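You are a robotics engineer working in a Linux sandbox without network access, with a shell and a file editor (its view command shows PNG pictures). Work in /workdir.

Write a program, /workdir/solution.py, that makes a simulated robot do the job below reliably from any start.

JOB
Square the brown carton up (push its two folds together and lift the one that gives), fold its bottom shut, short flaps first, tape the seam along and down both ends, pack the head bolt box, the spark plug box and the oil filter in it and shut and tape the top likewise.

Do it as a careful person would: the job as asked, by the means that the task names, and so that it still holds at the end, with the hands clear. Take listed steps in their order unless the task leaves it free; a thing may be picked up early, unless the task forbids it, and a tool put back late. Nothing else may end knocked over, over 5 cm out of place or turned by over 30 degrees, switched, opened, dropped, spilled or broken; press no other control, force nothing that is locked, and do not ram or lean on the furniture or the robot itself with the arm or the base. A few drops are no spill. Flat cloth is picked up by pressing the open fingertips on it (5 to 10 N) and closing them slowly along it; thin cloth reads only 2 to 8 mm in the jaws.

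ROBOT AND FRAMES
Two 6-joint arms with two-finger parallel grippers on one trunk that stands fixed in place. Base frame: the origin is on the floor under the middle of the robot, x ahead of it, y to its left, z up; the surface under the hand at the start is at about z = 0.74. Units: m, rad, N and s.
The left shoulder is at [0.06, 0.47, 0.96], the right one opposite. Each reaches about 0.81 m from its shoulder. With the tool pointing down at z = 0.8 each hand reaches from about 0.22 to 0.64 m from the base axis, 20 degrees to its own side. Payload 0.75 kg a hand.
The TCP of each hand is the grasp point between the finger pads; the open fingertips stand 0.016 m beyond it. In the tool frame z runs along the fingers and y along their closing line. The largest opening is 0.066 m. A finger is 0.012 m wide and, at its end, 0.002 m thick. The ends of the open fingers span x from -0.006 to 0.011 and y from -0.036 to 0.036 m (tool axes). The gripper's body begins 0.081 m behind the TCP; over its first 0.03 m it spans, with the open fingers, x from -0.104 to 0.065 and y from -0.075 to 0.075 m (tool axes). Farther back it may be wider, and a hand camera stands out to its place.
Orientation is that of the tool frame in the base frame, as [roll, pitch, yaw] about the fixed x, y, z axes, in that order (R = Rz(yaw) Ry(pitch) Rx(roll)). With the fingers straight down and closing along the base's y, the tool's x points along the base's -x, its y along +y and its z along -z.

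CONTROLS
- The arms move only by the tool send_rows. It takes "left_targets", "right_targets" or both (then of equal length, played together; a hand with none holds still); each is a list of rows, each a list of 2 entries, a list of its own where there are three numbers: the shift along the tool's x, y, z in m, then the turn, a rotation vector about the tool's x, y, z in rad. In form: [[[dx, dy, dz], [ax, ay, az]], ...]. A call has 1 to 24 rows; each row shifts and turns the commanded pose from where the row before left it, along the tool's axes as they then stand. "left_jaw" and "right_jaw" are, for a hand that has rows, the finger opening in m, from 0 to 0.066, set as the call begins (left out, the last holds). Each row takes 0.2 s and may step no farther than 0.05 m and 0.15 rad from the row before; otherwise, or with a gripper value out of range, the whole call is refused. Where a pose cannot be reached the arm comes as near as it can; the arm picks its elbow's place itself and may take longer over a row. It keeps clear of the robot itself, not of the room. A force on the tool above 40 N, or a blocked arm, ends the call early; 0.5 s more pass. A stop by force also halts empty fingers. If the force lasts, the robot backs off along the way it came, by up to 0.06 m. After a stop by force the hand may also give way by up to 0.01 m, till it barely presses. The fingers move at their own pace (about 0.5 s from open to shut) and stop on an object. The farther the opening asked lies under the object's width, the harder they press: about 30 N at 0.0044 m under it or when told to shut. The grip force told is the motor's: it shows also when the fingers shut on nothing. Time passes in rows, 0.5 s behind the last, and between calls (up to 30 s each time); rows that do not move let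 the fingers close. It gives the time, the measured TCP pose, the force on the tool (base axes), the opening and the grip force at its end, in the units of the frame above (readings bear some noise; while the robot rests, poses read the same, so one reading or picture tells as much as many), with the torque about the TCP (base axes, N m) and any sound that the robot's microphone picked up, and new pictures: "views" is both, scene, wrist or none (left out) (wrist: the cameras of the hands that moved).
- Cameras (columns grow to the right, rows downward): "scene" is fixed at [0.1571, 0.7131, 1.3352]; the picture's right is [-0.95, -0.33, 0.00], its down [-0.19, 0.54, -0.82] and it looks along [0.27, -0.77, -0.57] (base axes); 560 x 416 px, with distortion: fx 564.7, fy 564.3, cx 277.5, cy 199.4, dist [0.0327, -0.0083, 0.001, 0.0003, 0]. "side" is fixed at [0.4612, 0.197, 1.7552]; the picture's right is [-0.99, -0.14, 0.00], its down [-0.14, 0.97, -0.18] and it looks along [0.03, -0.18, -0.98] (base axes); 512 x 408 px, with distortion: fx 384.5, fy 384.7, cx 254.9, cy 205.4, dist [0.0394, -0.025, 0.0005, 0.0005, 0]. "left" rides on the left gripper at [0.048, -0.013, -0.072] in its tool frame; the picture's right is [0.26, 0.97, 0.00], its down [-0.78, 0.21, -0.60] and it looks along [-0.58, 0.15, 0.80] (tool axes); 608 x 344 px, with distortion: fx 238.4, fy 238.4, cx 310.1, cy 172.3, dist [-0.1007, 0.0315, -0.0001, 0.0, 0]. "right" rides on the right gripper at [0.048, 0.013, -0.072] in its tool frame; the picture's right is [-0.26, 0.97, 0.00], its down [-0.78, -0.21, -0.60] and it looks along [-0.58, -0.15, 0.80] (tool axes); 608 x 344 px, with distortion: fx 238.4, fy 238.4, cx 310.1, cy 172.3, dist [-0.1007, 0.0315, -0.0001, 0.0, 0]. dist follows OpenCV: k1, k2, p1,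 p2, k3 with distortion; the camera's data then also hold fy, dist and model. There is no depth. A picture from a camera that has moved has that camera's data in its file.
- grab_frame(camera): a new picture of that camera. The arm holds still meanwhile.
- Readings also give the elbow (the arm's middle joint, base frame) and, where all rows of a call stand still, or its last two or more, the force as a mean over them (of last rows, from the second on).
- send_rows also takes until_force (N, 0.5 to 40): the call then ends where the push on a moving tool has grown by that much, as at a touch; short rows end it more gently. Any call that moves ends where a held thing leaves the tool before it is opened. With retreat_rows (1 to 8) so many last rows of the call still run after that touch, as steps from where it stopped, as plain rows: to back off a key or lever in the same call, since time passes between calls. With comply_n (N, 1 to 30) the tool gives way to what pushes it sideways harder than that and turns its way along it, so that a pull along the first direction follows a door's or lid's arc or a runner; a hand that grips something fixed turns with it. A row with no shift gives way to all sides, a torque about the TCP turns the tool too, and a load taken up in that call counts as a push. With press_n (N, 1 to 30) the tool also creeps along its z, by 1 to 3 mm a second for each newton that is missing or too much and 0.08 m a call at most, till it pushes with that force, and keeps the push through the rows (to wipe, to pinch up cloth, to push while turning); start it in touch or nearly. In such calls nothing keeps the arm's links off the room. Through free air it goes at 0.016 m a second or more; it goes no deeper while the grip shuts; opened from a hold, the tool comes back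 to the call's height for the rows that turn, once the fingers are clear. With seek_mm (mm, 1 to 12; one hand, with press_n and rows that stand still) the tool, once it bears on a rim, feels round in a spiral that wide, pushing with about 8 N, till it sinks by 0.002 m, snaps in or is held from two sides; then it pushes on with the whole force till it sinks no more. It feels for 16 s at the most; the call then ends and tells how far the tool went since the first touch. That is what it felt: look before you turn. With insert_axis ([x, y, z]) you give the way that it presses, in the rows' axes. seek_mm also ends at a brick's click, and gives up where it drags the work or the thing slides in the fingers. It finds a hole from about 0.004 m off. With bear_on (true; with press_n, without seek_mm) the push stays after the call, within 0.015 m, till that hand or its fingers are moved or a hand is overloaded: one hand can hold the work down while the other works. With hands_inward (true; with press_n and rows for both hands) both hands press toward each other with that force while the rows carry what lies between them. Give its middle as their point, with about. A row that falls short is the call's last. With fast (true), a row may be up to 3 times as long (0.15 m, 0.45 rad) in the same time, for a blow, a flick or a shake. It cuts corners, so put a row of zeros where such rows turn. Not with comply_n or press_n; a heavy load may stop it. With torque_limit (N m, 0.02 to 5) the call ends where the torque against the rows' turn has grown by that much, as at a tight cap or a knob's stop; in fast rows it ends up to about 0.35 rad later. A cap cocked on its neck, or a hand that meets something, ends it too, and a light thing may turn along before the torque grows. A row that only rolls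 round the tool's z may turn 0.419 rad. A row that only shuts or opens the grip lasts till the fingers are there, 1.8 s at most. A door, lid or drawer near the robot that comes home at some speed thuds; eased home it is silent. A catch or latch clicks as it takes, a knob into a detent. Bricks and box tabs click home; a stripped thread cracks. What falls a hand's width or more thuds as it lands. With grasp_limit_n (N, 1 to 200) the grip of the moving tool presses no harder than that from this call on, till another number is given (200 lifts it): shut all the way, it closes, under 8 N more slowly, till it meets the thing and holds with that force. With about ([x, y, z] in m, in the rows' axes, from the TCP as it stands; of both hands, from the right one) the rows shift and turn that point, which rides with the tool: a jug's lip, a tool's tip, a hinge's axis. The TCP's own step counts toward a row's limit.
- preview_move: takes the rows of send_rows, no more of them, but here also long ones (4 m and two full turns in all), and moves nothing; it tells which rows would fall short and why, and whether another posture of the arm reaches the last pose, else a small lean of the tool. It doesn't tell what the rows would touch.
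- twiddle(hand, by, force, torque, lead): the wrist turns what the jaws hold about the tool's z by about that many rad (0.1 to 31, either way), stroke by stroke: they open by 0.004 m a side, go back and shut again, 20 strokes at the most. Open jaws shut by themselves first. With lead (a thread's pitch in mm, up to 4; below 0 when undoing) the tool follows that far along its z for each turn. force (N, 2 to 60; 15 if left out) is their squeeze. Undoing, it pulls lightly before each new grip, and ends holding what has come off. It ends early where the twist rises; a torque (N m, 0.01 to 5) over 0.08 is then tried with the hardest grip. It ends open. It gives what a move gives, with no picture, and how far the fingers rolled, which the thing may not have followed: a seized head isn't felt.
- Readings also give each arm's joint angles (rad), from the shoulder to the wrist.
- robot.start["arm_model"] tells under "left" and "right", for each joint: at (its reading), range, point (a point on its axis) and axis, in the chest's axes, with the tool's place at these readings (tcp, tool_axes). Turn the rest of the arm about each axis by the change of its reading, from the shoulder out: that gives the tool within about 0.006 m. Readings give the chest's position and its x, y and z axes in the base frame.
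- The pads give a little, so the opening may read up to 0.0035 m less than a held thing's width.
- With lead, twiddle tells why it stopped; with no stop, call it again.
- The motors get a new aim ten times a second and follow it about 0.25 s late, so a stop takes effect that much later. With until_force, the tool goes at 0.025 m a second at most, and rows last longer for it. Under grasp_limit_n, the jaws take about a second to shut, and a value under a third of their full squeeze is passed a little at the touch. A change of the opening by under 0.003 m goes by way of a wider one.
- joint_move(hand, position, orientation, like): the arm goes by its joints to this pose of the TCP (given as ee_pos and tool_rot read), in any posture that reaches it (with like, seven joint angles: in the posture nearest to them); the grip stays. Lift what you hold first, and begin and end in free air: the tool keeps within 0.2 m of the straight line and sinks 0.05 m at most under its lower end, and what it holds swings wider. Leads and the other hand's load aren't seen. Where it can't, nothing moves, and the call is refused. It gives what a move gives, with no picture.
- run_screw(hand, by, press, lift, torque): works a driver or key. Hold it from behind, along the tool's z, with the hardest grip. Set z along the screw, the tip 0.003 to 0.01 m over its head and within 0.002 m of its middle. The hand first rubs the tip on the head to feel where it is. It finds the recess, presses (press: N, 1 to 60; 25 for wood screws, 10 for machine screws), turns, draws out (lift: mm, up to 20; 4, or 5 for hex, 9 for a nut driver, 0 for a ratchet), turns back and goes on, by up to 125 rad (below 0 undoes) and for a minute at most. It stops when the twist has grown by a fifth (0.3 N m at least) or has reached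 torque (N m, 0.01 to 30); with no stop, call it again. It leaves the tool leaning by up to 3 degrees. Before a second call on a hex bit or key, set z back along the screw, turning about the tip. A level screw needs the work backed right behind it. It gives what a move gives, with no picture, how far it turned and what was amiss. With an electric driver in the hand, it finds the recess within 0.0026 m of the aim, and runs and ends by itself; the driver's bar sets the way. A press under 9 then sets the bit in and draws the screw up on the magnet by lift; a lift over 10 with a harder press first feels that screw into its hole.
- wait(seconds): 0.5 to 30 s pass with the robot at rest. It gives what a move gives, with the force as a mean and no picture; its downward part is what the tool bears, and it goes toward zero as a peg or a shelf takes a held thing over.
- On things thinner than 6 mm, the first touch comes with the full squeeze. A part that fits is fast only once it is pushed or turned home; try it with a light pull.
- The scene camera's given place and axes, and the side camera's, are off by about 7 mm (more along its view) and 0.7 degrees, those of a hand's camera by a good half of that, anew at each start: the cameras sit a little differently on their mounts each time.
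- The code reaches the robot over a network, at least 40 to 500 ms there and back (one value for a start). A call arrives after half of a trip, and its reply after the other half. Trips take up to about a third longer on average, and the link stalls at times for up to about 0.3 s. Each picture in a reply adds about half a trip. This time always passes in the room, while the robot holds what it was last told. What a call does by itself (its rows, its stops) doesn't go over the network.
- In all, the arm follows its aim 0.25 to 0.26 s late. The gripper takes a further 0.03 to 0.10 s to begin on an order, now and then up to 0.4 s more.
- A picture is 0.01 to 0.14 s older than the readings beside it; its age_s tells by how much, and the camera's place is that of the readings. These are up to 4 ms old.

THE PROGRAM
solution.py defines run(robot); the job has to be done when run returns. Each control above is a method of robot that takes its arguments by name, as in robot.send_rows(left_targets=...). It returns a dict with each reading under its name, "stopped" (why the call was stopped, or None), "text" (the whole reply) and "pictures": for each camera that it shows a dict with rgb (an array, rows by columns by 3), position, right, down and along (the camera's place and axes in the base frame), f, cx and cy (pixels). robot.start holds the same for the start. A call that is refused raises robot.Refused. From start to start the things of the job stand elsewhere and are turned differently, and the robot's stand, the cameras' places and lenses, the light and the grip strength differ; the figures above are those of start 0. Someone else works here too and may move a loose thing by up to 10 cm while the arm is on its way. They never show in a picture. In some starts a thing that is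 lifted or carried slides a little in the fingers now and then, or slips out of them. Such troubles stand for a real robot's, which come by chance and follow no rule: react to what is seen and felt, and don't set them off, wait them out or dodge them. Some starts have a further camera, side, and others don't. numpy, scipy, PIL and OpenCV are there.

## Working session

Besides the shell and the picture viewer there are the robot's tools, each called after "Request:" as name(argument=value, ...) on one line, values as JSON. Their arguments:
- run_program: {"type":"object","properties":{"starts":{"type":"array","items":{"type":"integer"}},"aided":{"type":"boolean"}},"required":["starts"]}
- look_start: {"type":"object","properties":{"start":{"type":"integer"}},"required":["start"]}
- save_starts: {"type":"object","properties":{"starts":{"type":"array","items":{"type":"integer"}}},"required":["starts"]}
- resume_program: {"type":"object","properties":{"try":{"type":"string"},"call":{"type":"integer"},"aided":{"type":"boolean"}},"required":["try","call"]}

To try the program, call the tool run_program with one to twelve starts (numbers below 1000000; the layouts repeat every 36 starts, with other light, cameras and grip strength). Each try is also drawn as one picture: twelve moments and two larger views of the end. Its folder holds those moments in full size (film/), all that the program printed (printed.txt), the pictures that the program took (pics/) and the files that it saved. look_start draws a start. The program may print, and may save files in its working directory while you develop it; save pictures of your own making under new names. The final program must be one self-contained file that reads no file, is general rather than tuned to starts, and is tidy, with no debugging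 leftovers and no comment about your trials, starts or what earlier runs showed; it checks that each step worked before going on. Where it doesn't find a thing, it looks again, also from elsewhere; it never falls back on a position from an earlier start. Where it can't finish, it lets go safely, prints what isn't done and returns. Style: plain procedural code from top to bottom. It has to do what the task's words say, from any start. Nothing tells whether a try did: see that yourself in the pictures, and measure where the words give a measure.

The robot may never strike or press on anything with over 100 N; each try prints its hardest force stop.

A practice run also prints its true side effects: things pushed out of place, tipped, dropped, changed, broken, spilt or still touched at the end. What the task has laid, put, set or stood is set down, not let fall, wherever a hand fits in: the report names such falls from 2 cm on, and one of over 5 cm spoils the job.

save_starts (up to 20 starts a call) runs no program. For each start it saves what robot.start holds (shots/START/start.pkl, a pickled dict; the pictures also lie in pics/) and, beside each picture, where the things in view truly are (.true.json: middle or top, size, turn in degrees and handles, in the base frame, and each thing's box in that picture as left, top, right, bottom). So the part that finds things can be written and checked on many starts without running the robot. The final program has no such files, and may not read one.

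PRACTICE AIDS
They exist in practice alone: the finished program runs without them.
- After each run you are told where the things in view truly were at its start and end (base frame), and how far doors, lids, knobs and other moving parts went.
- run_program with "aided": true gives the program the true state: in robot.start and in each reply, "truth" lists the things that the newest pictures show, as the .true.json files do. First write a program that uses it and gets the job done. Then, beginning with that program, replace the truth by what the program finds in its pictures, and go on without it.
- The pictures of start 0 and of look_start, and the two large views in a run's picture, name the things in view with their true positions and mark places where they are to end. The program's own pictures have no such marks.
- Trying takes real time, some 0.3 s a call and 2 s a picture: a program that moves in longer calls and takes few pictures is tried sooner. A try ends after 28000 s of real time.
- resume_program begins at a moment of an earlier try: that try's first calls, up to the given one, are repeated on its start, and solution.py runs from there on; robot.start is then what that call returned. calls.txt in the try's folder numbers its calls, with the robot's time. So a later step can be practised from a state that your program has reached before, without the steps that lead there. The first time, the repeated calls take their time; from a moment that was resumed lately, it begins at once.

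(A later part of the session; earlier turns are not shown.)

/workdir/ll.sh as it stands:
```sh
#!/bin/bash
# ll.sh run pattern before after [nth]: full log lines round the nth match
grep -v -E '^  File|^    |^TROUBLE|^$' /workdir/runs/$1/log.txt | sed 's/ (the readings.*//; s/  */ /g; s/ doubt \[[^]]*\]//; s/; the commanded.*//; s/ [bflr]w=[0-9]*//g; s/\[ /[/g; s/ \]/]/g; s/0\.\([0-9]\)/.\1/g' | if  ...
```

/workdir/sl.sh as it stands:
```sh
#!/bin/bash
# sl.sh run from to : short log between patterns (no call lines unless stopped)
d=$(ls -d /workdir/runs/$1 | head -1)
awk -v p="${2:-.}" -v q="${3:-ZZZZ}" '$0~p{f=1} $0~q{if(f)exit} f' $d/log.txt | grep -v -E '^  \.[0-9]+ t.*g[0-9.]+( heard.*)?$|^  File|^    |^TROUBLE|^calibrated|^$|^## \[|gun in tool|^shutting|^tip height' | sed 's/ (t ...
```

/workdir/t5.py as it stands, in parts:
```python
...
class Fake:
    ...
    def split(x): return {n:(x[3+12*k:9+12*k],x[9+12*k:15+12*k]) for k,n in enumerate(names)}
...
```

```bash
cd /workdir; NB=1 W=190 ./sl.sh 081_start40 'MARK s8' | grep -vE '^(LAST|THING|HELD|CHECK)' | head -70
```

```text
MARK s8 625 real 1596 s cpu 67
place [ 0.39 -0.17 -42. ] 0.41 74
approach {left:(0.26 (30 -90 -22)) right:(0.5346 (40 0))}
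gripped 0.003362 0.009101
## carried (0.446 -0.121 0.792) -45 90 bT=-67 fT=0 lT=0 rT=0
## set 1 (0.445 -0.121 0.792) -45 90 bT=-67 fT=0 lT=0 rT=0
CARTON [ 0.385 -0.179 -45.081 92.34 2.271 -0.077 -65.625 -0.99 ] share 0.9158 fits 2
## (0.445 -0.121 0.792) -45 90 bT=-67 fT=0 lT=0 rT=0
place None 0.628 0
approach {left:(1 (90)) right:(1 (90))}
## pinched [162, 156] (0.444 -0.119 0.792) -46 90 bT=-67 fT=0 lT=158 rT=156
## pinched [162, 156] (0.444 -0.119 0.792) -46 90 bT=-67 fT=0 lT=158 rT=156
## pinched [162, 156] (0.444 -0.119 0.792) -46 90 bT=-67 fT=0 lT=158 rT=156
## pinched [162, 156] (0.444 -0.119 0.792) -46 90 bT=-67 fT=0 lT=158 rT=156
CARTON [ 0.383 -0.177 -45.687 92.861 98.024 93.495 -69.634 -0.653] share 0.9236 fits 2
## (0.444 -0.119 0.792) -46 90 bT=-67 fT=0 lT=97 rT=96
place None 0.6368 0
approach {left:(0.8847 (-20 42 90)) right:(1 (-20 42 90))}
## raised (0.445 -0.119 0.792) -46 90 bT=-2 fT=0 lT=97 rT=96
## shutting (0.445 -0.119 0.792) -46 90 bT=6 fT=0 lT=97 rT=96
## shutting (0.445 -0.119 0.792) -46 90 bT=7 fT=3 lT=97 rT=96
## shutting (0.445 -0.119 0.792) -46 90 bT=7 fT=7 lT=97 rT=96
## shutting (0.443 -0.122 0.792) -46 90 bT=10 fT=9 lT=97 rT=96
## shutting (0.443 -0.122 0.792) -46 90 bT=10 fT=15 lT=97 rT=96
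## shutting (0.443 -0.122 0.792) -46 90 bT=10 fT=24 lT=97 rT=96
## shutting (0.43 -0.125 0.792) -42 90 bT=56 fT=21 lT=97 rT=96
## shutting (0.43 -0.125 0.792) -42 90 bT=71 fT=26 lT=97 rT=96
## shutting (0.414 -0.146 0.792) -45 90 bT=89 fT=12 lT=97 rT=96
## shut (0.414 -0.146 0.792) -45 90 bT=90 fT=11 lT=97 rT=96
CARTON [ 0.348 -0.208 -42.865 92.318 105.271 96.458 44.948 11.759] share 0.9556 fits 3
## (0.405 -0.149 0.792) -43 90 bT=45 fT=11 lT=96 rT=96
!! the long flaps are not folded in
CARTON [ 0.348 -0.208 -42.565 92.189 111.055 96.729 43.844 12.644] share 0.8826 fits 2
## (0.405 -0.149 0.792) -43 90 bT=45 fT=11 lT=96 rT=96
place None 0.3687 301
approach {left:(0.8418 (-20 42 90)) right:(1 (-20 42 90))}
## raised (0.405 -0.149 0.792) -43 90 bT=45 fT=11 lT=96 rT=96
## shutting (0.406 -0.149 0.792) -43 90 bT=45 fT=11 lT=96 rT=96
## shutting (0.406 -0.149 0.792) -43 90 bT=45 fT=11 lT=96 rT=96
## shutting (0.406 -0.149 0.792) -43 90 bT=45 fT=15 lT=96 rT=96
## shutting (0.406 -0.149 0.792) -43 90 bT=45 fT=19 lT=96 rT=96
## shutting (0.406 -0.149 0.792) -43 90 bT=45 fT=27 lT=96 rT=96
## shutting (0.406 -0.149 0.792) -43 90 bT=45 fT=33 lT=96 rT=96
## shutting (0.383 -0.164 0.792) -39 90 bT=58 fT=21 lT=96 rT=96
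## shutting (0.372 -0.171 0.792) -37 90 bT=65 fT=19 lT=96 rT=96
## shutting (0.365 -0.176 0.792) -35 90 bT=83 fT=14 lT=96 rT=96
## shut (0.365 -0.176 0.792) -36 90 bT=90 fT=14 lT=96 rT=96
CARTON [ 0.315 -0.242 -35.691 92.062 115.569 99.069 45.234 14.646] share 0.9393 fits 3
## (0.366 -0.177 0.792) -36 90 bT=45 fT=14 lT=96 rT=96
!! the long flaps are not folded in
CARTON [ 0.315 -0.242 -35.672 92.24 118.835 101.771 39.36 15.252] share 0.8525 fits 2
## (0.366 -0.177 0.792) -36 90 bT=45 fT=14 lT=96 rT=96
place None -0.88 701
approach {left:(0.5822 (-32 42 90)) right:(1 (-20 42 90))}
## raised (0.366 -0.177 0.792) -36 90 bT=45 fT=14 lT=96 rT=96
## shutting (0.365 -0.177 0.792) -36 90 bT=45 fT=14 lT=96 rT=96
## shutting (0.365 -0.177 0.792) -36 90 bT=45 fT=16 lT=96 rT=96
## shutting (0.365 -0.177 0.792) -36 90 bT=45 fT=21 lT=96 rT=96
## shutting (0.365 -0.177 0.792) -36 90 bT=45 fT=25 lT=96 rT=96
## shutting (0.365 -0.177 0.792) -36 90 bT=45 fT=34 lT=96 rT=96
## shutting (0.365 -0.177 0.792) -36 90 bT=45 fT=42 lT=96 rT=96
## shutting (0.361 -0.178 0.792) -35 90 bT=56 fT=42 lT=96 rT=96
## shutting (0.361 -0.178 0.792) -35 90 bT=68 fT=54 lT=96 rT=96
## shutting (0.361 -0.178 0.792) -35 90 bT=88 fT=70 lT=96 rT=96
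## shut (0.361 -0.178 0.792) -35 90 bT=90 fT=90 lT=96 rT=96
CARTON [ 0.313 -0.245 -34.414 92.301 118.835 105.001 45.077 53.043] share 0.8856 fits 2
## (0.362 -0.178 0.792) -35 90 bT=45 fT=53 lT=96 rT=96
place None -0.88 701
MARK longs9 799 real 2249 s cpu 84
approach {right:(0.9774 (-9 0.12 1))}
```

```bash
cd /workdir; d=$(ls -d runs/081_start40*); python3 - $d <<'EOF'
import sys,re
L=open(sys.argv[1]+'/log.txt').read().split('\n')
idx=[i for i,l in enumerate(L) if l.startswith('## raised')]
for i in idx[:2]:
    j=i
    while not L[j].startswith('## shut '): j+=1
    for l in L[i-1:j+1]:
        l=re.sub(r' +',' ',l); l=re.sub(r'r\[[^]]*\]','',l)
        if l.startswith('##'): print('      ',l[3:90])
        elif not l.startswith('shutting'): print(l[:170])
    print()
EOF
```

```text
 .234 t489 l [ 0.438 -0.078 0.984] e[ 0 0 -2]  F[-8 13 0] g0.0 r [ 0.334 -0.223 0.984] e[ 1 1 -2]  F[-7 -4 0] g0.0
       raised (0.342 -0.205 0.866) -43 90 bB=0 bT=0 bw=88 fB=0 fT=0 lB=98 lT=0 lw=91 rB=95 rT=
 .236 t491 l [ 0.434 -0.082 0.987] e[ 3 2 -3]  F[-9 15 -4] g0.0 r [ 0.34 -0.217 0.988] e[ 1 0 -2]  F[-9 -4 -2] g0.0
       shutting (0.343 -0.205 0.869) -39 90 bB=4 bT=0 bw=92 fB=4 fT=0 lB=98 lT=0 lw=87 rB=95 r
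 .238 t492 l [ 0.434 -0.086 0.988] e[ 9 6 -1]  F[-8 18 -3] g0.0 r [ 0.345 -0.211 0.987] e[ 0 0 -1]  F[-10 -7 0] g0.0
       shutting (0.344 -0.202 0.866) -40 90 bB=7 bT=0 bw=92 fB=9 fT=0 lB=98 lT=0 lw=87 rB=95 r
 .240 t494 l [ 0.432 -0.089 0.987] e[13 8 1]  F[-5 16 0] g0.0 r [ 0.351 -0.205 0.986] e[ 0 -1 -1]  F[-12 -9 2] g0.0
       shutting (0.344 -0.2 0.866) -40 90 bB=12 bT=1 bw=92 fB=15 fT=0 lB=98 lT=0 lw=87 rB=95 r
 .242 t495 l [ 0.424 -0.1 0.983] e[16 9 4]  F[-4 18 1] g0.0 r [ 0.362 -0.193 0.979] e[ 0 -2 0]  F[-11 -7 3] g0.0
       shutting (0.344 -0.2 0.866) -40 90 bB=27 bT=1 bw=92 fB=33 fT=0 lB=98 lT=0 lw=87 rB=95 r
 .244 t497 l [ 0.417 -0.109 0.979] e[14 6 6]  F[-4 17 2] g0.0 r [ 0.367 -0.188 0.975] e[ 0 -1 2]  F[-10 -8 3] g0.0
       shutting (0.344 -0.2 0.866) -40 90 bB=37 bT=1 bw=92 fB=41 fT=0 lB=98 lT=0 lw=87 rB=95 r
 .246 t498 l [ 0.406 -0.119 0.966] e[9 3 9]  F[ 5 -2 8] g0.0 r [ 0.375 -0.178 0.96 ] e[1 1 3]  F[-9 -5 5] g0.0
       shutting (0.344 -0.201 0.866) -40 90 bB=56 bT=1 bw=92 fB=60 fT=0 lB=98 lT=0 lw=87 rB=95
 .248 t500 l [ 0.401 -0.122 0.941] e[ 3 -1 11]  F[ 2 -4 9] g0.0 r [ 0.375 -0.18 0.935] e[2 1 4]  F[2 1 8] g0.0
       shutting (0.344 -0.201 0.866) -40 90 bB=80 bT=0 bw=92 fB=86 fT=1 lB=98 lT=0 lw=87 rB=95
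 .250 t502 l [ 0.402 -0.121 0.936] e[ 3 -1 8]  F[ 2 -3 10] g0.0 r [ 0.375 -0.18 0.932] e[2 1 4]  F[ 2 1 10] g0.0
 .251 t502 l [ 0.402 -0.121 0.933] e[ 4 -1 8]  F[ 2 -4 8] g0.0 r [ 0.375 -0.179 0.931] e[2 2 6]  F[ 3 -1 13] g0.0
 .252 t504 l [ 0.402 -0.121 0.931] e[ 4 -1 9]  F[ 3 -3 9] g0.0
 .253 t504 l [ 0.402 -0.122 0.93 ] e[ 4 -1 12]  F[ 2 -4 10] g0.0
 .254 t506 l [ 0.402 -0.122 0.93 ] e[ 4 -2 15]  F[ 0 -2 11] g0.0
       shut (0.344 -0.201 0.866) -40 90 bB=90 bT=1 bw=92 fB=90 fT=0 lB=98 lT=0 lw=87 rB=95 rT=

 .682 t1351 l [ 0.439 -0.107 0.913] e[0 0 0]  F[-5 8 3] g0.0 r [ 0.328 -0.249 0.91 ] e[ 1 -2 -2]  F[-8 -3 0] g0.0
       raised (0.445 -0.119 0.792) -46 90 bB=90 bT=-2 bw=92 fB=90 fT=0 lB=89 lT=97 lw=87 rT=96
 .684 t1353 r [ 0.331 -0.246 0.87 ] e[ 1 -1 -2]  F[-7 -4 3] g0.0
       shutting (0.445 -0.119 0.792) -46 90 bB=90 bT=6 bw=92 fB=90 fT=0 lB=89 lT=97 lw=87 rT=9
 .686 t1355 l [ 0.436 -0.11 0.913] e[ 3 3 -3]  F[-10 17 -2] g0.0
       shutting (0.445 -0.119 0.792) -46 90 bB=90 bT=7 bw=92 fB=90 fT=3 lB=89 lT=97 lw=87 rT=9
 .688 t1356 l [ 0.432 -0.115 0.913] e[ 6 5 -3]  F[-9 19 -1] g0.0
       shutting (0.445 -0.119 0.792) -46 90 bB=90 bT=7 bw=92 fB=90 fT=7 lB=89 lT=97 lw=87 rT=9
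 .690 t1357 l [ 0.429 -0.119 0.913] e[9 6 0]  F[-8 21 1] g0.0
       shutting (0.443 -0.122 0.792) -46 90 bB=90 bT=10 bw=92 fB=90 fT=9 lB=89 lT=97 lw=87 rT=
 .692 t1359 l [ 0.427 -0.125 0.908] e[19 12 3]  F[-4 20 3] g0.0
       shutting (0.443 -0.122 0.792) -46 90 bB=90 bT=10 bw=92 fB=90 fT=15 lB=89 lT=97 lw=87 rT
 .694 t1360 l [ 0.423 -0.131 0.904] e[19 11 5]  F[-4 19 4] g0.0
       shutting (0.443 -0.122 0.792) -46 90 bB=90 bT=10 bw=92 fB=90 fT=24 lB=89 lT=97 lw=87 rT
 .696 t1364 r [ 0.364 -0.214 0.896] e[ 0 -2 -3]  F[-10 -5 4] g0.0
       shutting (0.43 -0.125 0.792) -42 90 bT=56 bw=92 fB=90 fT=21 lB=89 lT=97 lw=87 rT=96 rw=
 .698 t1366 l [ 0.419 -0.139 0.893] e[23 10 9]  F[7 4 7] g0.0 r [ 0.37 -0.207 0.88 ] e[ 0 -2 -3]  F[-9 -7 4] g0.0
       shutting (0.43 -0.125 0.792) -42 90 bT=71 bw=92 fB=90 fT=26 lB=89 lT=97 lw=87 rT=96 rw=
 .700 t1367 l [ 0.411 -0.142 0.859] e[13 6 1]  F[ 5 -2 5] g0.0 r [ 0.37 -0.207 0.855] e[ 1 0 -2]  F[1 1 7] g0.0
       shutting (0.414 -0.146 0.792) -45 90 bB=90 bT=89 bw=92 fB=90 fT=12 lB=89 lT=97 lw=87 rT
 .702 t1369 l [ 0.411 -0.141 0.855] e[13 6 1]  F[ 4 -3 5] g0.0 r [ 0.37 -0.207 0.853] e[ 1 -1 -1]  F[0 0 8] g0.0
 .703 t1370 l [ 0.411 -0.141 0.855] e[13 6 4]  F[4 1 7] g0.0 r [ 0.37 -0.207 0.853] e[1 0 2]  F[-1 1 10] g0.0
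       shut (0.414 -0.146 0.792) -45 90 bB=90 bT=90 bw=92 fB=90 fT=11 lB=89 lT=97 lw=87 rT=96 
```

```bash
cd /workdir; NB=1 W=200 ./sl.sh 081_start64 'MARK hein' | grep -vE '^(CHECK|##|place)' | head -24; echo; NB=1 W=200 ./sl.sh 081_start71 'MARK s5' | grep -vE '^(CHECK|place)' | head -34
```

```text
MARK hein 506 real 1308 s cpu 65
MARK s6 506 real 1308 s cpu 65
THING spark plug box [ 0.58 0.099 166.468] share 0.6301 true ((0.579 0.099 0.761) 167 0)
handing 0.2685 [ 0.335 0.005 90. ]
approach {left:(0.7639 (0 0 10 -38 0 0))}
LAST LOOK spark plug box left [-0.269 1.656 0.249] 0.4964
PART spark left gripped (0.579 0.099 0.762) 169 1 in tool [ 4. 1. 10.] in carton [-356. 145. -30.] gap 48.8
PART spark left carried (0.335 0.006 0.841) 84 1 in tool [ 3. 1. 12.] in carton [-250. -93. 48.] gap 48.6
PART spark left down (0.335 0.002 0.753) 84 0 in tool [ 4. 1. 12.] in carton [-246. -93. -39.] gap 48.6
PART spark left left (0.335 0.003 0.753) 84 0 in tool [-50. 1. 83.] in carton [-247. -93. -39.] gap 60.5
MARK spover 537 real 1375 s cpu 67
THING spark plug box [ 0.334 0.003 85.068] share 0.9882 true ((0.335 0.003 0.753) 84 0)
handing 0.4185 None
approach {right:(0.2685 (0 180 20 0))}
LAST LOOK spark plug box right [ 5.872 0.8 -0.255] 0.4971
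 .549 t1032 r [ 0.333 -0.001 0.765] e[-3 2 0] r[0 0 0] F[-1 1 -1] g54.1 stopped in row 1 (right hand): the force on the tool passed its limit at 40 N
PART spark right gripped (0.333 0.003 0.753) 85 0 in tool [ 2. 2. 12.] in carton [-247. -95. -39.] gap 54.1
PART spark right carried (0.333 0.003 0.753) 85 0 in tool [-135. -9. 282.] in carton [-247. -95. -39.] gap 54.1
PART spark right down (0.333 0.003 0.753) 85 0 in tool [-196. 52. 112.] in carton [-247. -95. -39.] gap 53.7
PART spark right left (0.333 0.003 0.753) 85 0 in tool [-136. -4. 281.] in carton [-247. -95. -39.] gap 65.6
MARK spin 569 real 1434 s cpu 67
MARK s7 569 real 1434 s cpu 67
THING oil filter [0.597 0.175 0.388] share 1 true ((0.597 0.176 0.775) 167 0)
handing 0.2503 [0.335 0.005 0. ]

MARK s5 532 real 1323 s cpu 71
THING head bolt box [ 0.467 0.235 -22.656] share 0.9167 true ((0.461 0.239 0.763) -22 0)
handing 0.1893 [ 0.319 -0.014 0. ]
approach {left:(0.3396 (1 0 0 0 0 180))}
LAST LOOK head bolt box left [-1. -0.057 0.218] 0.6158
PART head left gripped (0.46 0.238 0.763) -22 0 in tool [ 1. 1. 10.] in carton [-447. 26. -29.] gap 39.6
 .547 t919 l [0.463 0.229 0.853] e[144 243 1] r[ 0 0 154] F[ 3 -2 0] g0.0 stopped in row 9 (left hand): the held thing left the tool; the commanded pose is now the measured one
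!! a move was cut short: stopped in row 9 (left hand): the held thing left the tool; the commanded pose is now the measured one
CARTON [ 0.416 -0.209 -92.964 92.509 0.681 -0.662 -57.838 -0.504] share 0.8655 fits 2
## (0.488 -0.206 0.792) -92 90 bT=-60 fT=0 lT=0 rT=0
THING head bolt box [ 0.465 0.234 -23.024] share 0.93 true ((0.458 0.238 0.763) -23 0)
handing 0.2047 [ 0.319 -0.014 0. ]
approach {left:(0.3439 (1 0 0 0 0 180))}
LAST LOOK head bolt box left [-0.272 -0.269 0.068] 0.601
PART head left gripped (0.457 0.236 0.763) -23 0 in tool [4. 1. 9.] in carton [-446. 24. -29.] gap 39.6
PART head left carried (0.316 -0.012 0.84) -180 0 in tool [ 3. -1. 10.] in carton [-191. -104. 47.] gap 39.6
PART head left down (0.316 -0.011 0.755) -180 0 in tool [ 3. -1. 10.] in carton [-192. -104. -37.] gap 39.6
PART head left left (0.316 -0.011 0.755) -180 0 in tool [ 0. -5. 106.] in carton [-192. -104. -37.] gap 51.5
MARK heover 586 real 1415 s cpu 76
THING head bolt box [ 0.263 -0.01 179.198] share 0.8909 true ((0.316 -0.011 0.755) -180 0)
handing 0.3547 None
approach {right:(0.2047 (0 180 0 1))}
LAST LOOK head bolt box right [-0. 1.649 0.835] 0.4771
PART head right gripped (0.316 -0.01 0.755) 180 0 in tool [59. -1. 7.] in carton [-193. -104. -37.] gap 39.6
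PART head right carried (0.469 -0.249 0.948) 174 19 in tool [62. -3. 15.] in carton [ 38. 61. 155.] gap 39.6
 .606 t1002 r [ 0.424 -0.244 0.843] e[10 3 55] r[ 2 -3 0] F[-1 -3 0] g39.6 stopped in row 9 (right hand): the force on the tool passed its limit at 40 N
!! a move was cut short: stopped in row 9 (right hand): the force on the tool passed its limit at 40 N
PART head right down (0.313 -0.011 0.774) 179 13 in tool [56. -0. -6.] in carton [-192. -107. -18.] gap 39.6
PART head right left (0.315 -0.003 0.764) -176 19 in tool [ 55. -8. 202.] in carton [-200. -106. -28.] gap 51.5
CARTON [ 0.434 -0.161 -126.354 82.222 3.354 -5.403 -56.847 32.824] share 0.3661 fits 8
## (0.446 -0.174 0.903) -126 159 bT=-49 fT=0 lT=0 rT=0
CARTON [ 0.397 -0.142 -114.218 95.651 -19.285 12.571 -69.692 -18.461] share 0.1825 fits 8
## (0.446 -0.174 0.903) -126 159 bT=-49 fT=0 lT=0 rT=0
CARTON [ 0.42 -0.172 -126.3 91.032 -13.868 9.253 -18.163 8.918] share 0.293 fits 8
```

```bash
cd /workdir; d=$(ls -d runs/081_start71*); ls $d | grep -E 'fit_(58|59|60)'; python3 -c "
import cv2,glob,numpy as np
fs=sorted(glob.glob('$d/fit_58*_headboltbox.jpg')+glob.glob('$d/fit_59*_last.jpg')); print(fs)
ims=[cv2.imread(f) for f in fs]; cv2.imwrite('/tmp/v.jpg',np.hstack([i[:344] for i in ims]))"; ./ll.sh 081_start71 'THING head bolt box . 0.263' 0 0 | cut -c1-200; sed -n '/^def search/,/^def cover/p' src/c_vision.py
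```

```text
fit_588_headboltbox.jpg
fit_594_last.jpg
['runs/081_start71/fit_588_headboltbox.jpg', 'runs/081_start71/fit_594_last.jpg']
def search(shape, views, guess, reach, yaws, step):
    """The place and turn on the table (x, y, yaw) near a guess at which a shape, given about the origin, matches best."""
    points = probes(shape)
    x, y = np.meshgrid(*[np.arange(-r, r + step / 2, step) + g for g, r in zip(guess, np.broadcast_to(reach, 2))])
    places = np.column_stack([x.ravel(), y.ravel()])
    if len(places) > 150:
        name, inside, _ = points[0]
        hub = [(name, inside.mean(0) + (inside[::4] - inside.mean(0)) * 0.3, 1)]
        likely = np.max([match(hub, lying(*places.T, guess[2] + yaw, 0), views) for yaw in yaws[::max(1, len(yaws) // 6)]], axis=0)
        places = places[np.argsort(-likely + np.linalg.norm(places - guess[:2], axis=1) * 0.05)[:150 + len(places) // 20]]
    tries = np.array([(x, y, guess[2] + yaw) for x, y in places for yaw in yaws])
    spacing = vec(step, step, np.ptp(yaws) / max(len(yaws) - 1, 1))
    for keep in (12, 6, 3, 1):
        marks = match(points, lying(*tries.T, 0), views) - 0.1 * np.linalg.norm(tries[:, :2] - guess[:2], axis=1)
        leaders = tries[np.argsort(-marks)[:keep]]
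        spacing = spacing / 2
        tries = (leaders[:, None] + np.array(list(product((-1, 0, 1), repeat=3))) * spacing).reshape(-1, 3)
    return leaders[0]


def cover(shape, views):
```

View /tmp/v.jpg

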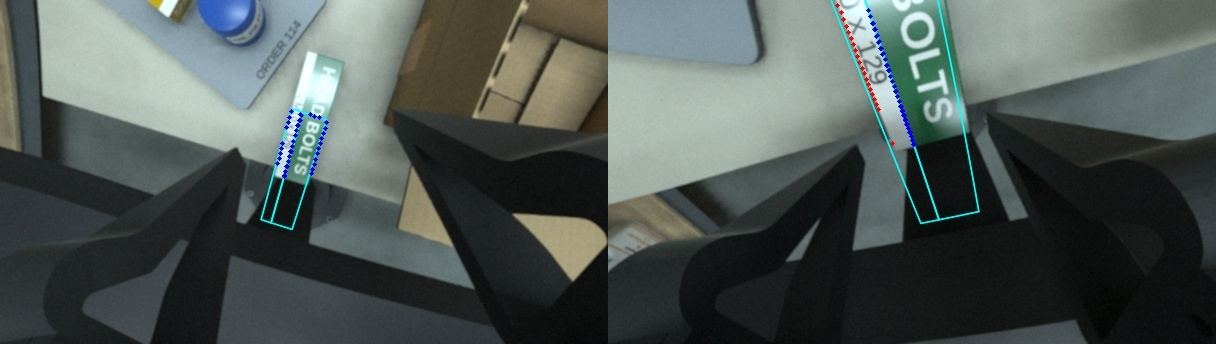

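```bash
cd /workdir; ./ll.sh 081_start53 'passed its limit' 7 12 | sed -E 's/ +/ /g' | cut -c1-210; echo; ./ll.sh 081_start95 'cut short: out of reach' 5 12 | sed -E 's/ +/ /g' | cut -c1-330
```

```text
approach {left:(.5827 (-32 42 90)) right:(1 (-20 42 90))}
 .779 t1323 r [.277 -.314 .994] e[0 0 -2] r[0 0 0] F[0 -1 3] g.0
 .780 t1325 l [.371 -.157 .991] e[2 0 -3] r[0 1 0] F[2 -4 5] g.0
 .781 t1327 l [.363 -.163 .922] e[-2 -1 0] r[0 0 0] F[0 3 2] g.0 r [.28 -.31 .924] e[0 0 1] r[0 0 0] F[0 -1 4] g.0
CHECK [-.126 -.122 -.355] share .6747
 .785 t1329 l [.353 -.18 .915] e[0 0 1] r[0 0 0] F[-8 18 -1] g.0 r [.295 -.293 .912] e[2 1 1] r[0 0 0] F[-7 -3 2] g.0
## raised (.361 -.178 .792) -37 90 bT=46 fT=17 lT=90 rT=97
 .787 t1332 r [.274 -.314 .856] e[-1 3 14] r[1 0 0] F[1 -1 5] g.0 stopped in row 8 (right hand): the force on the tool passed its limit at 44 N
RuntimeError: a move was cut short: stopped in row 8 (right hand): the force on the tool passed its limit at 44 N
 .788 t1333 l [.35 -.171 .935] e[1 0 -3] r[0 0 0] F[10 -18 -2] g.0
 .789 t1334 l [.345 -.161 .96] e[0 0 -1] r[0 0 0] F[10 -18 -2] g.0
 .790 t1335 r [.28 -.324 .877] e[0 -1 -1] r[0 0 0] F[-1 1 -6] g.0
 .791 t1336 r [.285 -.331 .902] e[0 0 0] r[0 0 0] F[-1 1 -6] g.0
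 .792 t1338 l [.33 -.111 1.023] e[-1 0 4] r[-1 0 -1] F[5 -12 -1] g66.0
 .794 t1340 r [.307 -.39 1.006] e[0 -1 -1] r[0 0 0] F[1 1 -5] g66.0
CARTON [.319 -.24 -37.465 91.99 108.691 83.583 47.624 18.818] share .9705 fits 2
## (.362 -.177 .792) -38 90 bT=46 fT=17 lT=90 rT=97
place None -.8608 701
approach {left:(.5234 (-20 42 90)) right:(1 (-20 42 90))}
 .797 t1347 r [.277 -.312 .993] e[-1 0 -3] r[-1 0 0] F[1 -1 3] g.0

 .472 t984 l [.22 -.152 .907] e[12 2 7] r[-1 -1 1] F[5 3 7] g.0 r [.413 -.117 .899] e[1 2 6] r[1 0 -1] F[2 1 13] g2.5
## spreading (.39 -.081 .792) -68 90 bB=90 bT=-45 fB=90 fT=-1 lB=95 lT=0 rB=94 rT=0
 .474 t987 l [.199 -.162 .855] e[1 -4 13] r[-1 -1 0] F[0 0 12] g.0
 .475 t988 l [.199 -.162 .855] e[1 -4 13] r[-1 -1 0] F[0 0 12] g.0
 .476 t989 l [.199 -.161 .854] e[1 -3 13] r[-1 -1 -1] F[0 -4 17] g.0 left hand out of reach, approached as far as the arm can: row 1 (row 1: the arm would meet the robot'
RuntimeError: a move was cut short: out of reach
 .477 t990 l [.196 -.151 .856] e[-1 4 -22] r[2 1 0] F[3 -16 2] g.0
 .478 t992 l [.196 -.144 .889] e[1 5 -14] r[2 0 0] F[4 -16 -1] g.0
 .479 t993 r [.414 -.119 .893] e[1 -2 -5] r[-1 0 0] F[2 2 4] g32.4
 .480 t995 r [.415 -.128 .906] e[-1 -4 -17] r[-1 1 0] F[-2 0 -6] g32.4
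 .481 t996 r [.417 -.13 .947] e[-1 0 0] r[0 0 0] F[-1 0 -6] g32.4
 .482 t997 r [.421 -.136 .971] e[1 0 0] r[0 0 0] F[0 1 -6] g32.4
 .483 t1002 l [.344 .022 1.011] e[-2 1 -5] r[0 1 0] F[0 2 1] g65.7
 .485 t1005 r [.343 -.21 1.037] e[0 0 1] r[0 0 0] F[9 7 2] g66.0
CARTON [.313 -.111 -74.925 92.673 1.828 -.992 -57.311 -.147] share .9563 fits 2
## (.38 -.089 .792) -76 90 bT=-54 fB=90 fT=0 lB=95 lT=0 rB=94 rT=0
place [.41 -.21 -90.] .4833 63
approach {left:(.3527 (40 0)) right:(1 (30 0))}
```

```bash
cd /workdir; sed -n '/^def end_wall_way/,/^def choose_place/p' src/f_carton.py; NB=1 W=150 ./sl.sh 081_start45 'MARK s8' | grep -E '^(##|!!|CARTON|place)' | sed -n '8,44p' | grep -v pinched
```

```text
def end_wall_way(hand, poses, facing, tilts, spin, slant=0):
    """The fingertips press on an end wall while the carton goes through its poses.

    They lie across the wall, turned by `facing`, and the hand leans by `tilts` about the line between them.
    """
    order = [0, 0, 0, *range(len(poses)), -1, -1]
    R = pointing(slant, np.broadcast_to(tilts, len(poses))[order], spin)
    gaps = np.r_[0.035, 0.022, 0.006, np.full(len(poses), -0.009), 0.02, 0.035] + np.abs(R[:, 0, :2]) @ vec(0.006, 0.002)
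    raised = shift(0, 0, np.r_[0.07, np.zeros(len(poses) + 3), 0.05])
    return fingertip(raised @ poses[order] @ turn('x', facing) @ turn('z', 90 - 90 * SIDE[hand]) @ shift(-END_WALL - gaps, 0, 0) @ R)


def plan_carry(poses, facing, tilt_options):
    """Both hands bear on the end walls with open fingers. If one cannot, it comes slantwise with shut fingers, as a pivot."""
    options = [(cost + spin / 1800, tilts, spin) for cost, tilts in tilt_options for spin in (0, 180)]
    plans = {hand: best(hand, lambda *choice: end_wall_way(hand, poses, facing, *choice), options, WIDE, (), ('carton',)) for hand in HANDS}
    hand = min(HANDS, key=lambda hand: plans[hand]['mark'])
    if plans[hand]['mark'] < 0.15 and plans[OTHER[hand]]['mark'] > -0.3:
        level = shift(origin(poses)) @ turn('z', heading(axis(poses, 0)))
        options = [(0.6 + slant ** 2 / 9000, dip, spin, slant) for slant, dip in ((22, 30), (-22, 30), (36, 20), (-36, 20)) for spin in (0, 90, 180, -90)]
        pivot = best(hand, lambda *choice: end_wall_way(hand, level, 0, *choice), options, 0, (), ('carton',))
        pivot['mark'] = min(pivot['mark'], 0.26)
        plans[hand] = max(plans[hand], pivot, key=lambda plan: plan['mark'])
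    return plans


def carry(plans, *state):
    """Takes the carton between the hands to where it has a new state, and sets it down by feel."""
    approach(plans)
    glide(part_of(plans, 1, 2), 0.02)
    check_carton(*HANDS)
    glide(part_of(plans, 2, 3), 0.01)
    press(part_of(plans, 3, 4), 0.004)
    across = unit(origin(aim('right')) - origin(aim('left')))
    dbg('gripped', lag('left') @ across, -lag('right') @ across)
    if (lag('left') - lag('right')) @ across < 0.007:
        raise RuntimeError('the carton is not between the hands')
    press(part_of(plans, 4, -3), 0.02)
    JOB.pop('tube', None)
    note_carton(*state)
    dbg_truth('carried')
    height = (aim('left') - plans['left']['way'][-3])[2, 3]
    before = lag('left') + lag('right')
    while height > 0.003 and (before - lag('left') - lag('right'))[2] < 0.007:
        press({hand: [aim(hand, -0.004 * EZ)] for hand in HANDS})
        height -= 0.004
    dbg_truth('set %.0f' % (height * 1000))
    press({hand: shift(height * EZ) @ way for hand, way in part_of(plans, -2, -1).items()}, 0.005)
    glide(part_of(plans, -1))
    withdraw(*HANDS)
    find_standing()


def plan_standing(tube):
    """Plans for rolling the opened carton onto its top flaps, and the pose that it ends in."""
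    start = on_its_side(*tube[:3], 90) @ shift(SHORT / 2 * cos(tube[3]), 0, 0)
    x, y, yaw = place_of(start)
    end = standing(max(x, JOB['near edge'] + 0.06), y, yaw, UPRIGHT)
    rolls = np.arange(90, -1, -15)
    rolling = lying(np.linspace(x, end[0, 3], 7), y, yaw, TABLE + 0.165) @ turn('x', rolls)
    poses = np.concatenate([[start], rolling, [shift(0, 0, 0.019) @ end, shift(0, 0, -0.001) @ end]]) @ shift(0, 0.021, 0)
    rolled = np.r_[0, np.linspace(0, 1, 7), 1, 1]
    tilt_options = [(abs(first - 30) / 300 + abs(last - 22) / 300, first + (last - first) * rolled) for first in (20, 30, 40) for last in (10, 22, 35)]
    return plan_carry(poses, -45, tilt_options), end


def stand_up():
    if 'tube' not in JOB:
        return
    square_up()
    plans, end = plan_standing(JOB['tube'])
    carry(plans, end, 85, UPRIGHT, UPRIGHT)


def plan_move(end):
    """Plans for taking the upright carton to another pose, and their mark. With parts in it, it slides."""
    start = JOB['carton']
    places = np.linspace(place_of(start), place_of(end), 7)
    poses = np.concatenate([[start], lying(*places.T, start[2, 3] + 0.011 * (not JOB['packed'])), [shift(0, 0, -0.001) @ end]])
    swept = apply(poses, rim_points(carton_boxes(np.eye(4), JOB['square'], JOB['upper'], JOB['lower'])))
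    plans = plan_carry(poses @ shift(0, 0, 0.008), 0, [(abs(dip - 30) / 100, dip) for dip in (10, 20, 30, 40)])
    return plans, min(worst(plans), clearance(swept[2:], ('carton',)) / 0.015)


def choose_place(marks, wish, lower, top=-1):
CARTON [ 0.412 -0.159 -43.221 92.916 86.878 97.472 -69.019 0.077] share 0.9298 fits 2
## (0.466 -0.099 0.792) -43 90 bT=-68 fT=0 lT=90 rT=97
place None 0.6907 0
## raised (0.468 -0.097 0.792) -44 90 bT=-5 fT=1 lT=90 rT=97
## shutting (0.468 -0.097 0.792) -44 90 bT=3 fT=1 lT=90 rT=97
## shutting (0.468 -0.097 0.792) -44 90 bT=3 fT=4 lT=90 rT=97
## shutting (0.468 -0.097 0.792) -44 90 bT=4 fT=8 lT=90 rT=97
## shutting (0.461 -0.098 0.792) -42 90 bT=6 fT=11 lT=90 rT=97
## shutting (0.458 -0.099 0.792) -41 90 bT=9 fT=17 lT=90 rT=97
## shutting (0.458 -0.099 0.792) -41 90 bT=9 fT=25 lT=90 rT=97
## shutting (0.45 -0.106 0.792) -41 90 bT=55 fT=23 lT=90 rT=97
## shutting (0.45 -0.106 0.792) -41 90 bT=69 fT=28 lT=90 rT=97
## shutting (0.434 -0.13 0.792) -44 90 bT=84 fT=12 lT=90 rT=97
## shut (0.434 -0.13 0.792) -44 90 bT=90 fT=11 lT=90 rT=97
CARTON [ 0.376 -0.191 -43.858 91.801 90.477 106.42 44.973 12.412] share 0.9114 fits 2
## (0.432 -0.132 0.792) -44 90 bT=43 fT=11 lT=90 rT=97
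!! the long flaps are not folded in
CARTON [ 0.376 -0.191 -43.827 92.365 90.494 108.499 42.262 12.844] share 0.8949 fits 2
## (0.432 -0.132 0.792) -44 90 bT=43 fT=11 lT=90 rT=97
place None 0.6591 0
## raised (0.432 -0.132 0.792) -44 90 bT=43 fT=11 lT=90 rT=97
## shutting (0.432 -0.132 0.792) -44 90 bT=43 fT=11 lT=90 rT=97
## shutting (0.432 -0.132 0.792) -44 90 bT=43 fT=14 lT=90 rT=97
## shutting (0.432 -0.132 0.792) -44 90 bT=43 fT=17 lT=90 rT=97
## shutting (0.432 -0.132 0.792) -44 90 bT=43 fT=21 lT=90 rT=97
## shutting (0.432 -0.132 0.792) -44 90 bT=43 fT=30 lT=90 rT=97
## shutting (0.432 -0.132 0.792) -44 90 bT=43 fT=38 lT=90 rT=97
## shutting (0.409 -0.148 0.793) -41 90 bT=58 fT=24 lT=90 rT=97
## shutting (0.396 -0.157 0.793) -39 90 bT=62 fT=21 lT=90 rT=97
## shutting (0.389 -0.161 0.793) -38 90 bT=80 fT=17 lT=90 rT=97
## shut (0.39 -0.161 0.792) -38 90 bT=90 fT=17 lT=90 rT=97
CARTON [ 0.34 -0.225 -38.284 92.16 94.152 113.586 43.148 17.997] share 0.8876 fits 3
## (0.39 -0.161 0.792) -38 90 bT=43 fT=16 lT=90 rT=97
!! the long flaps are not folded in
```

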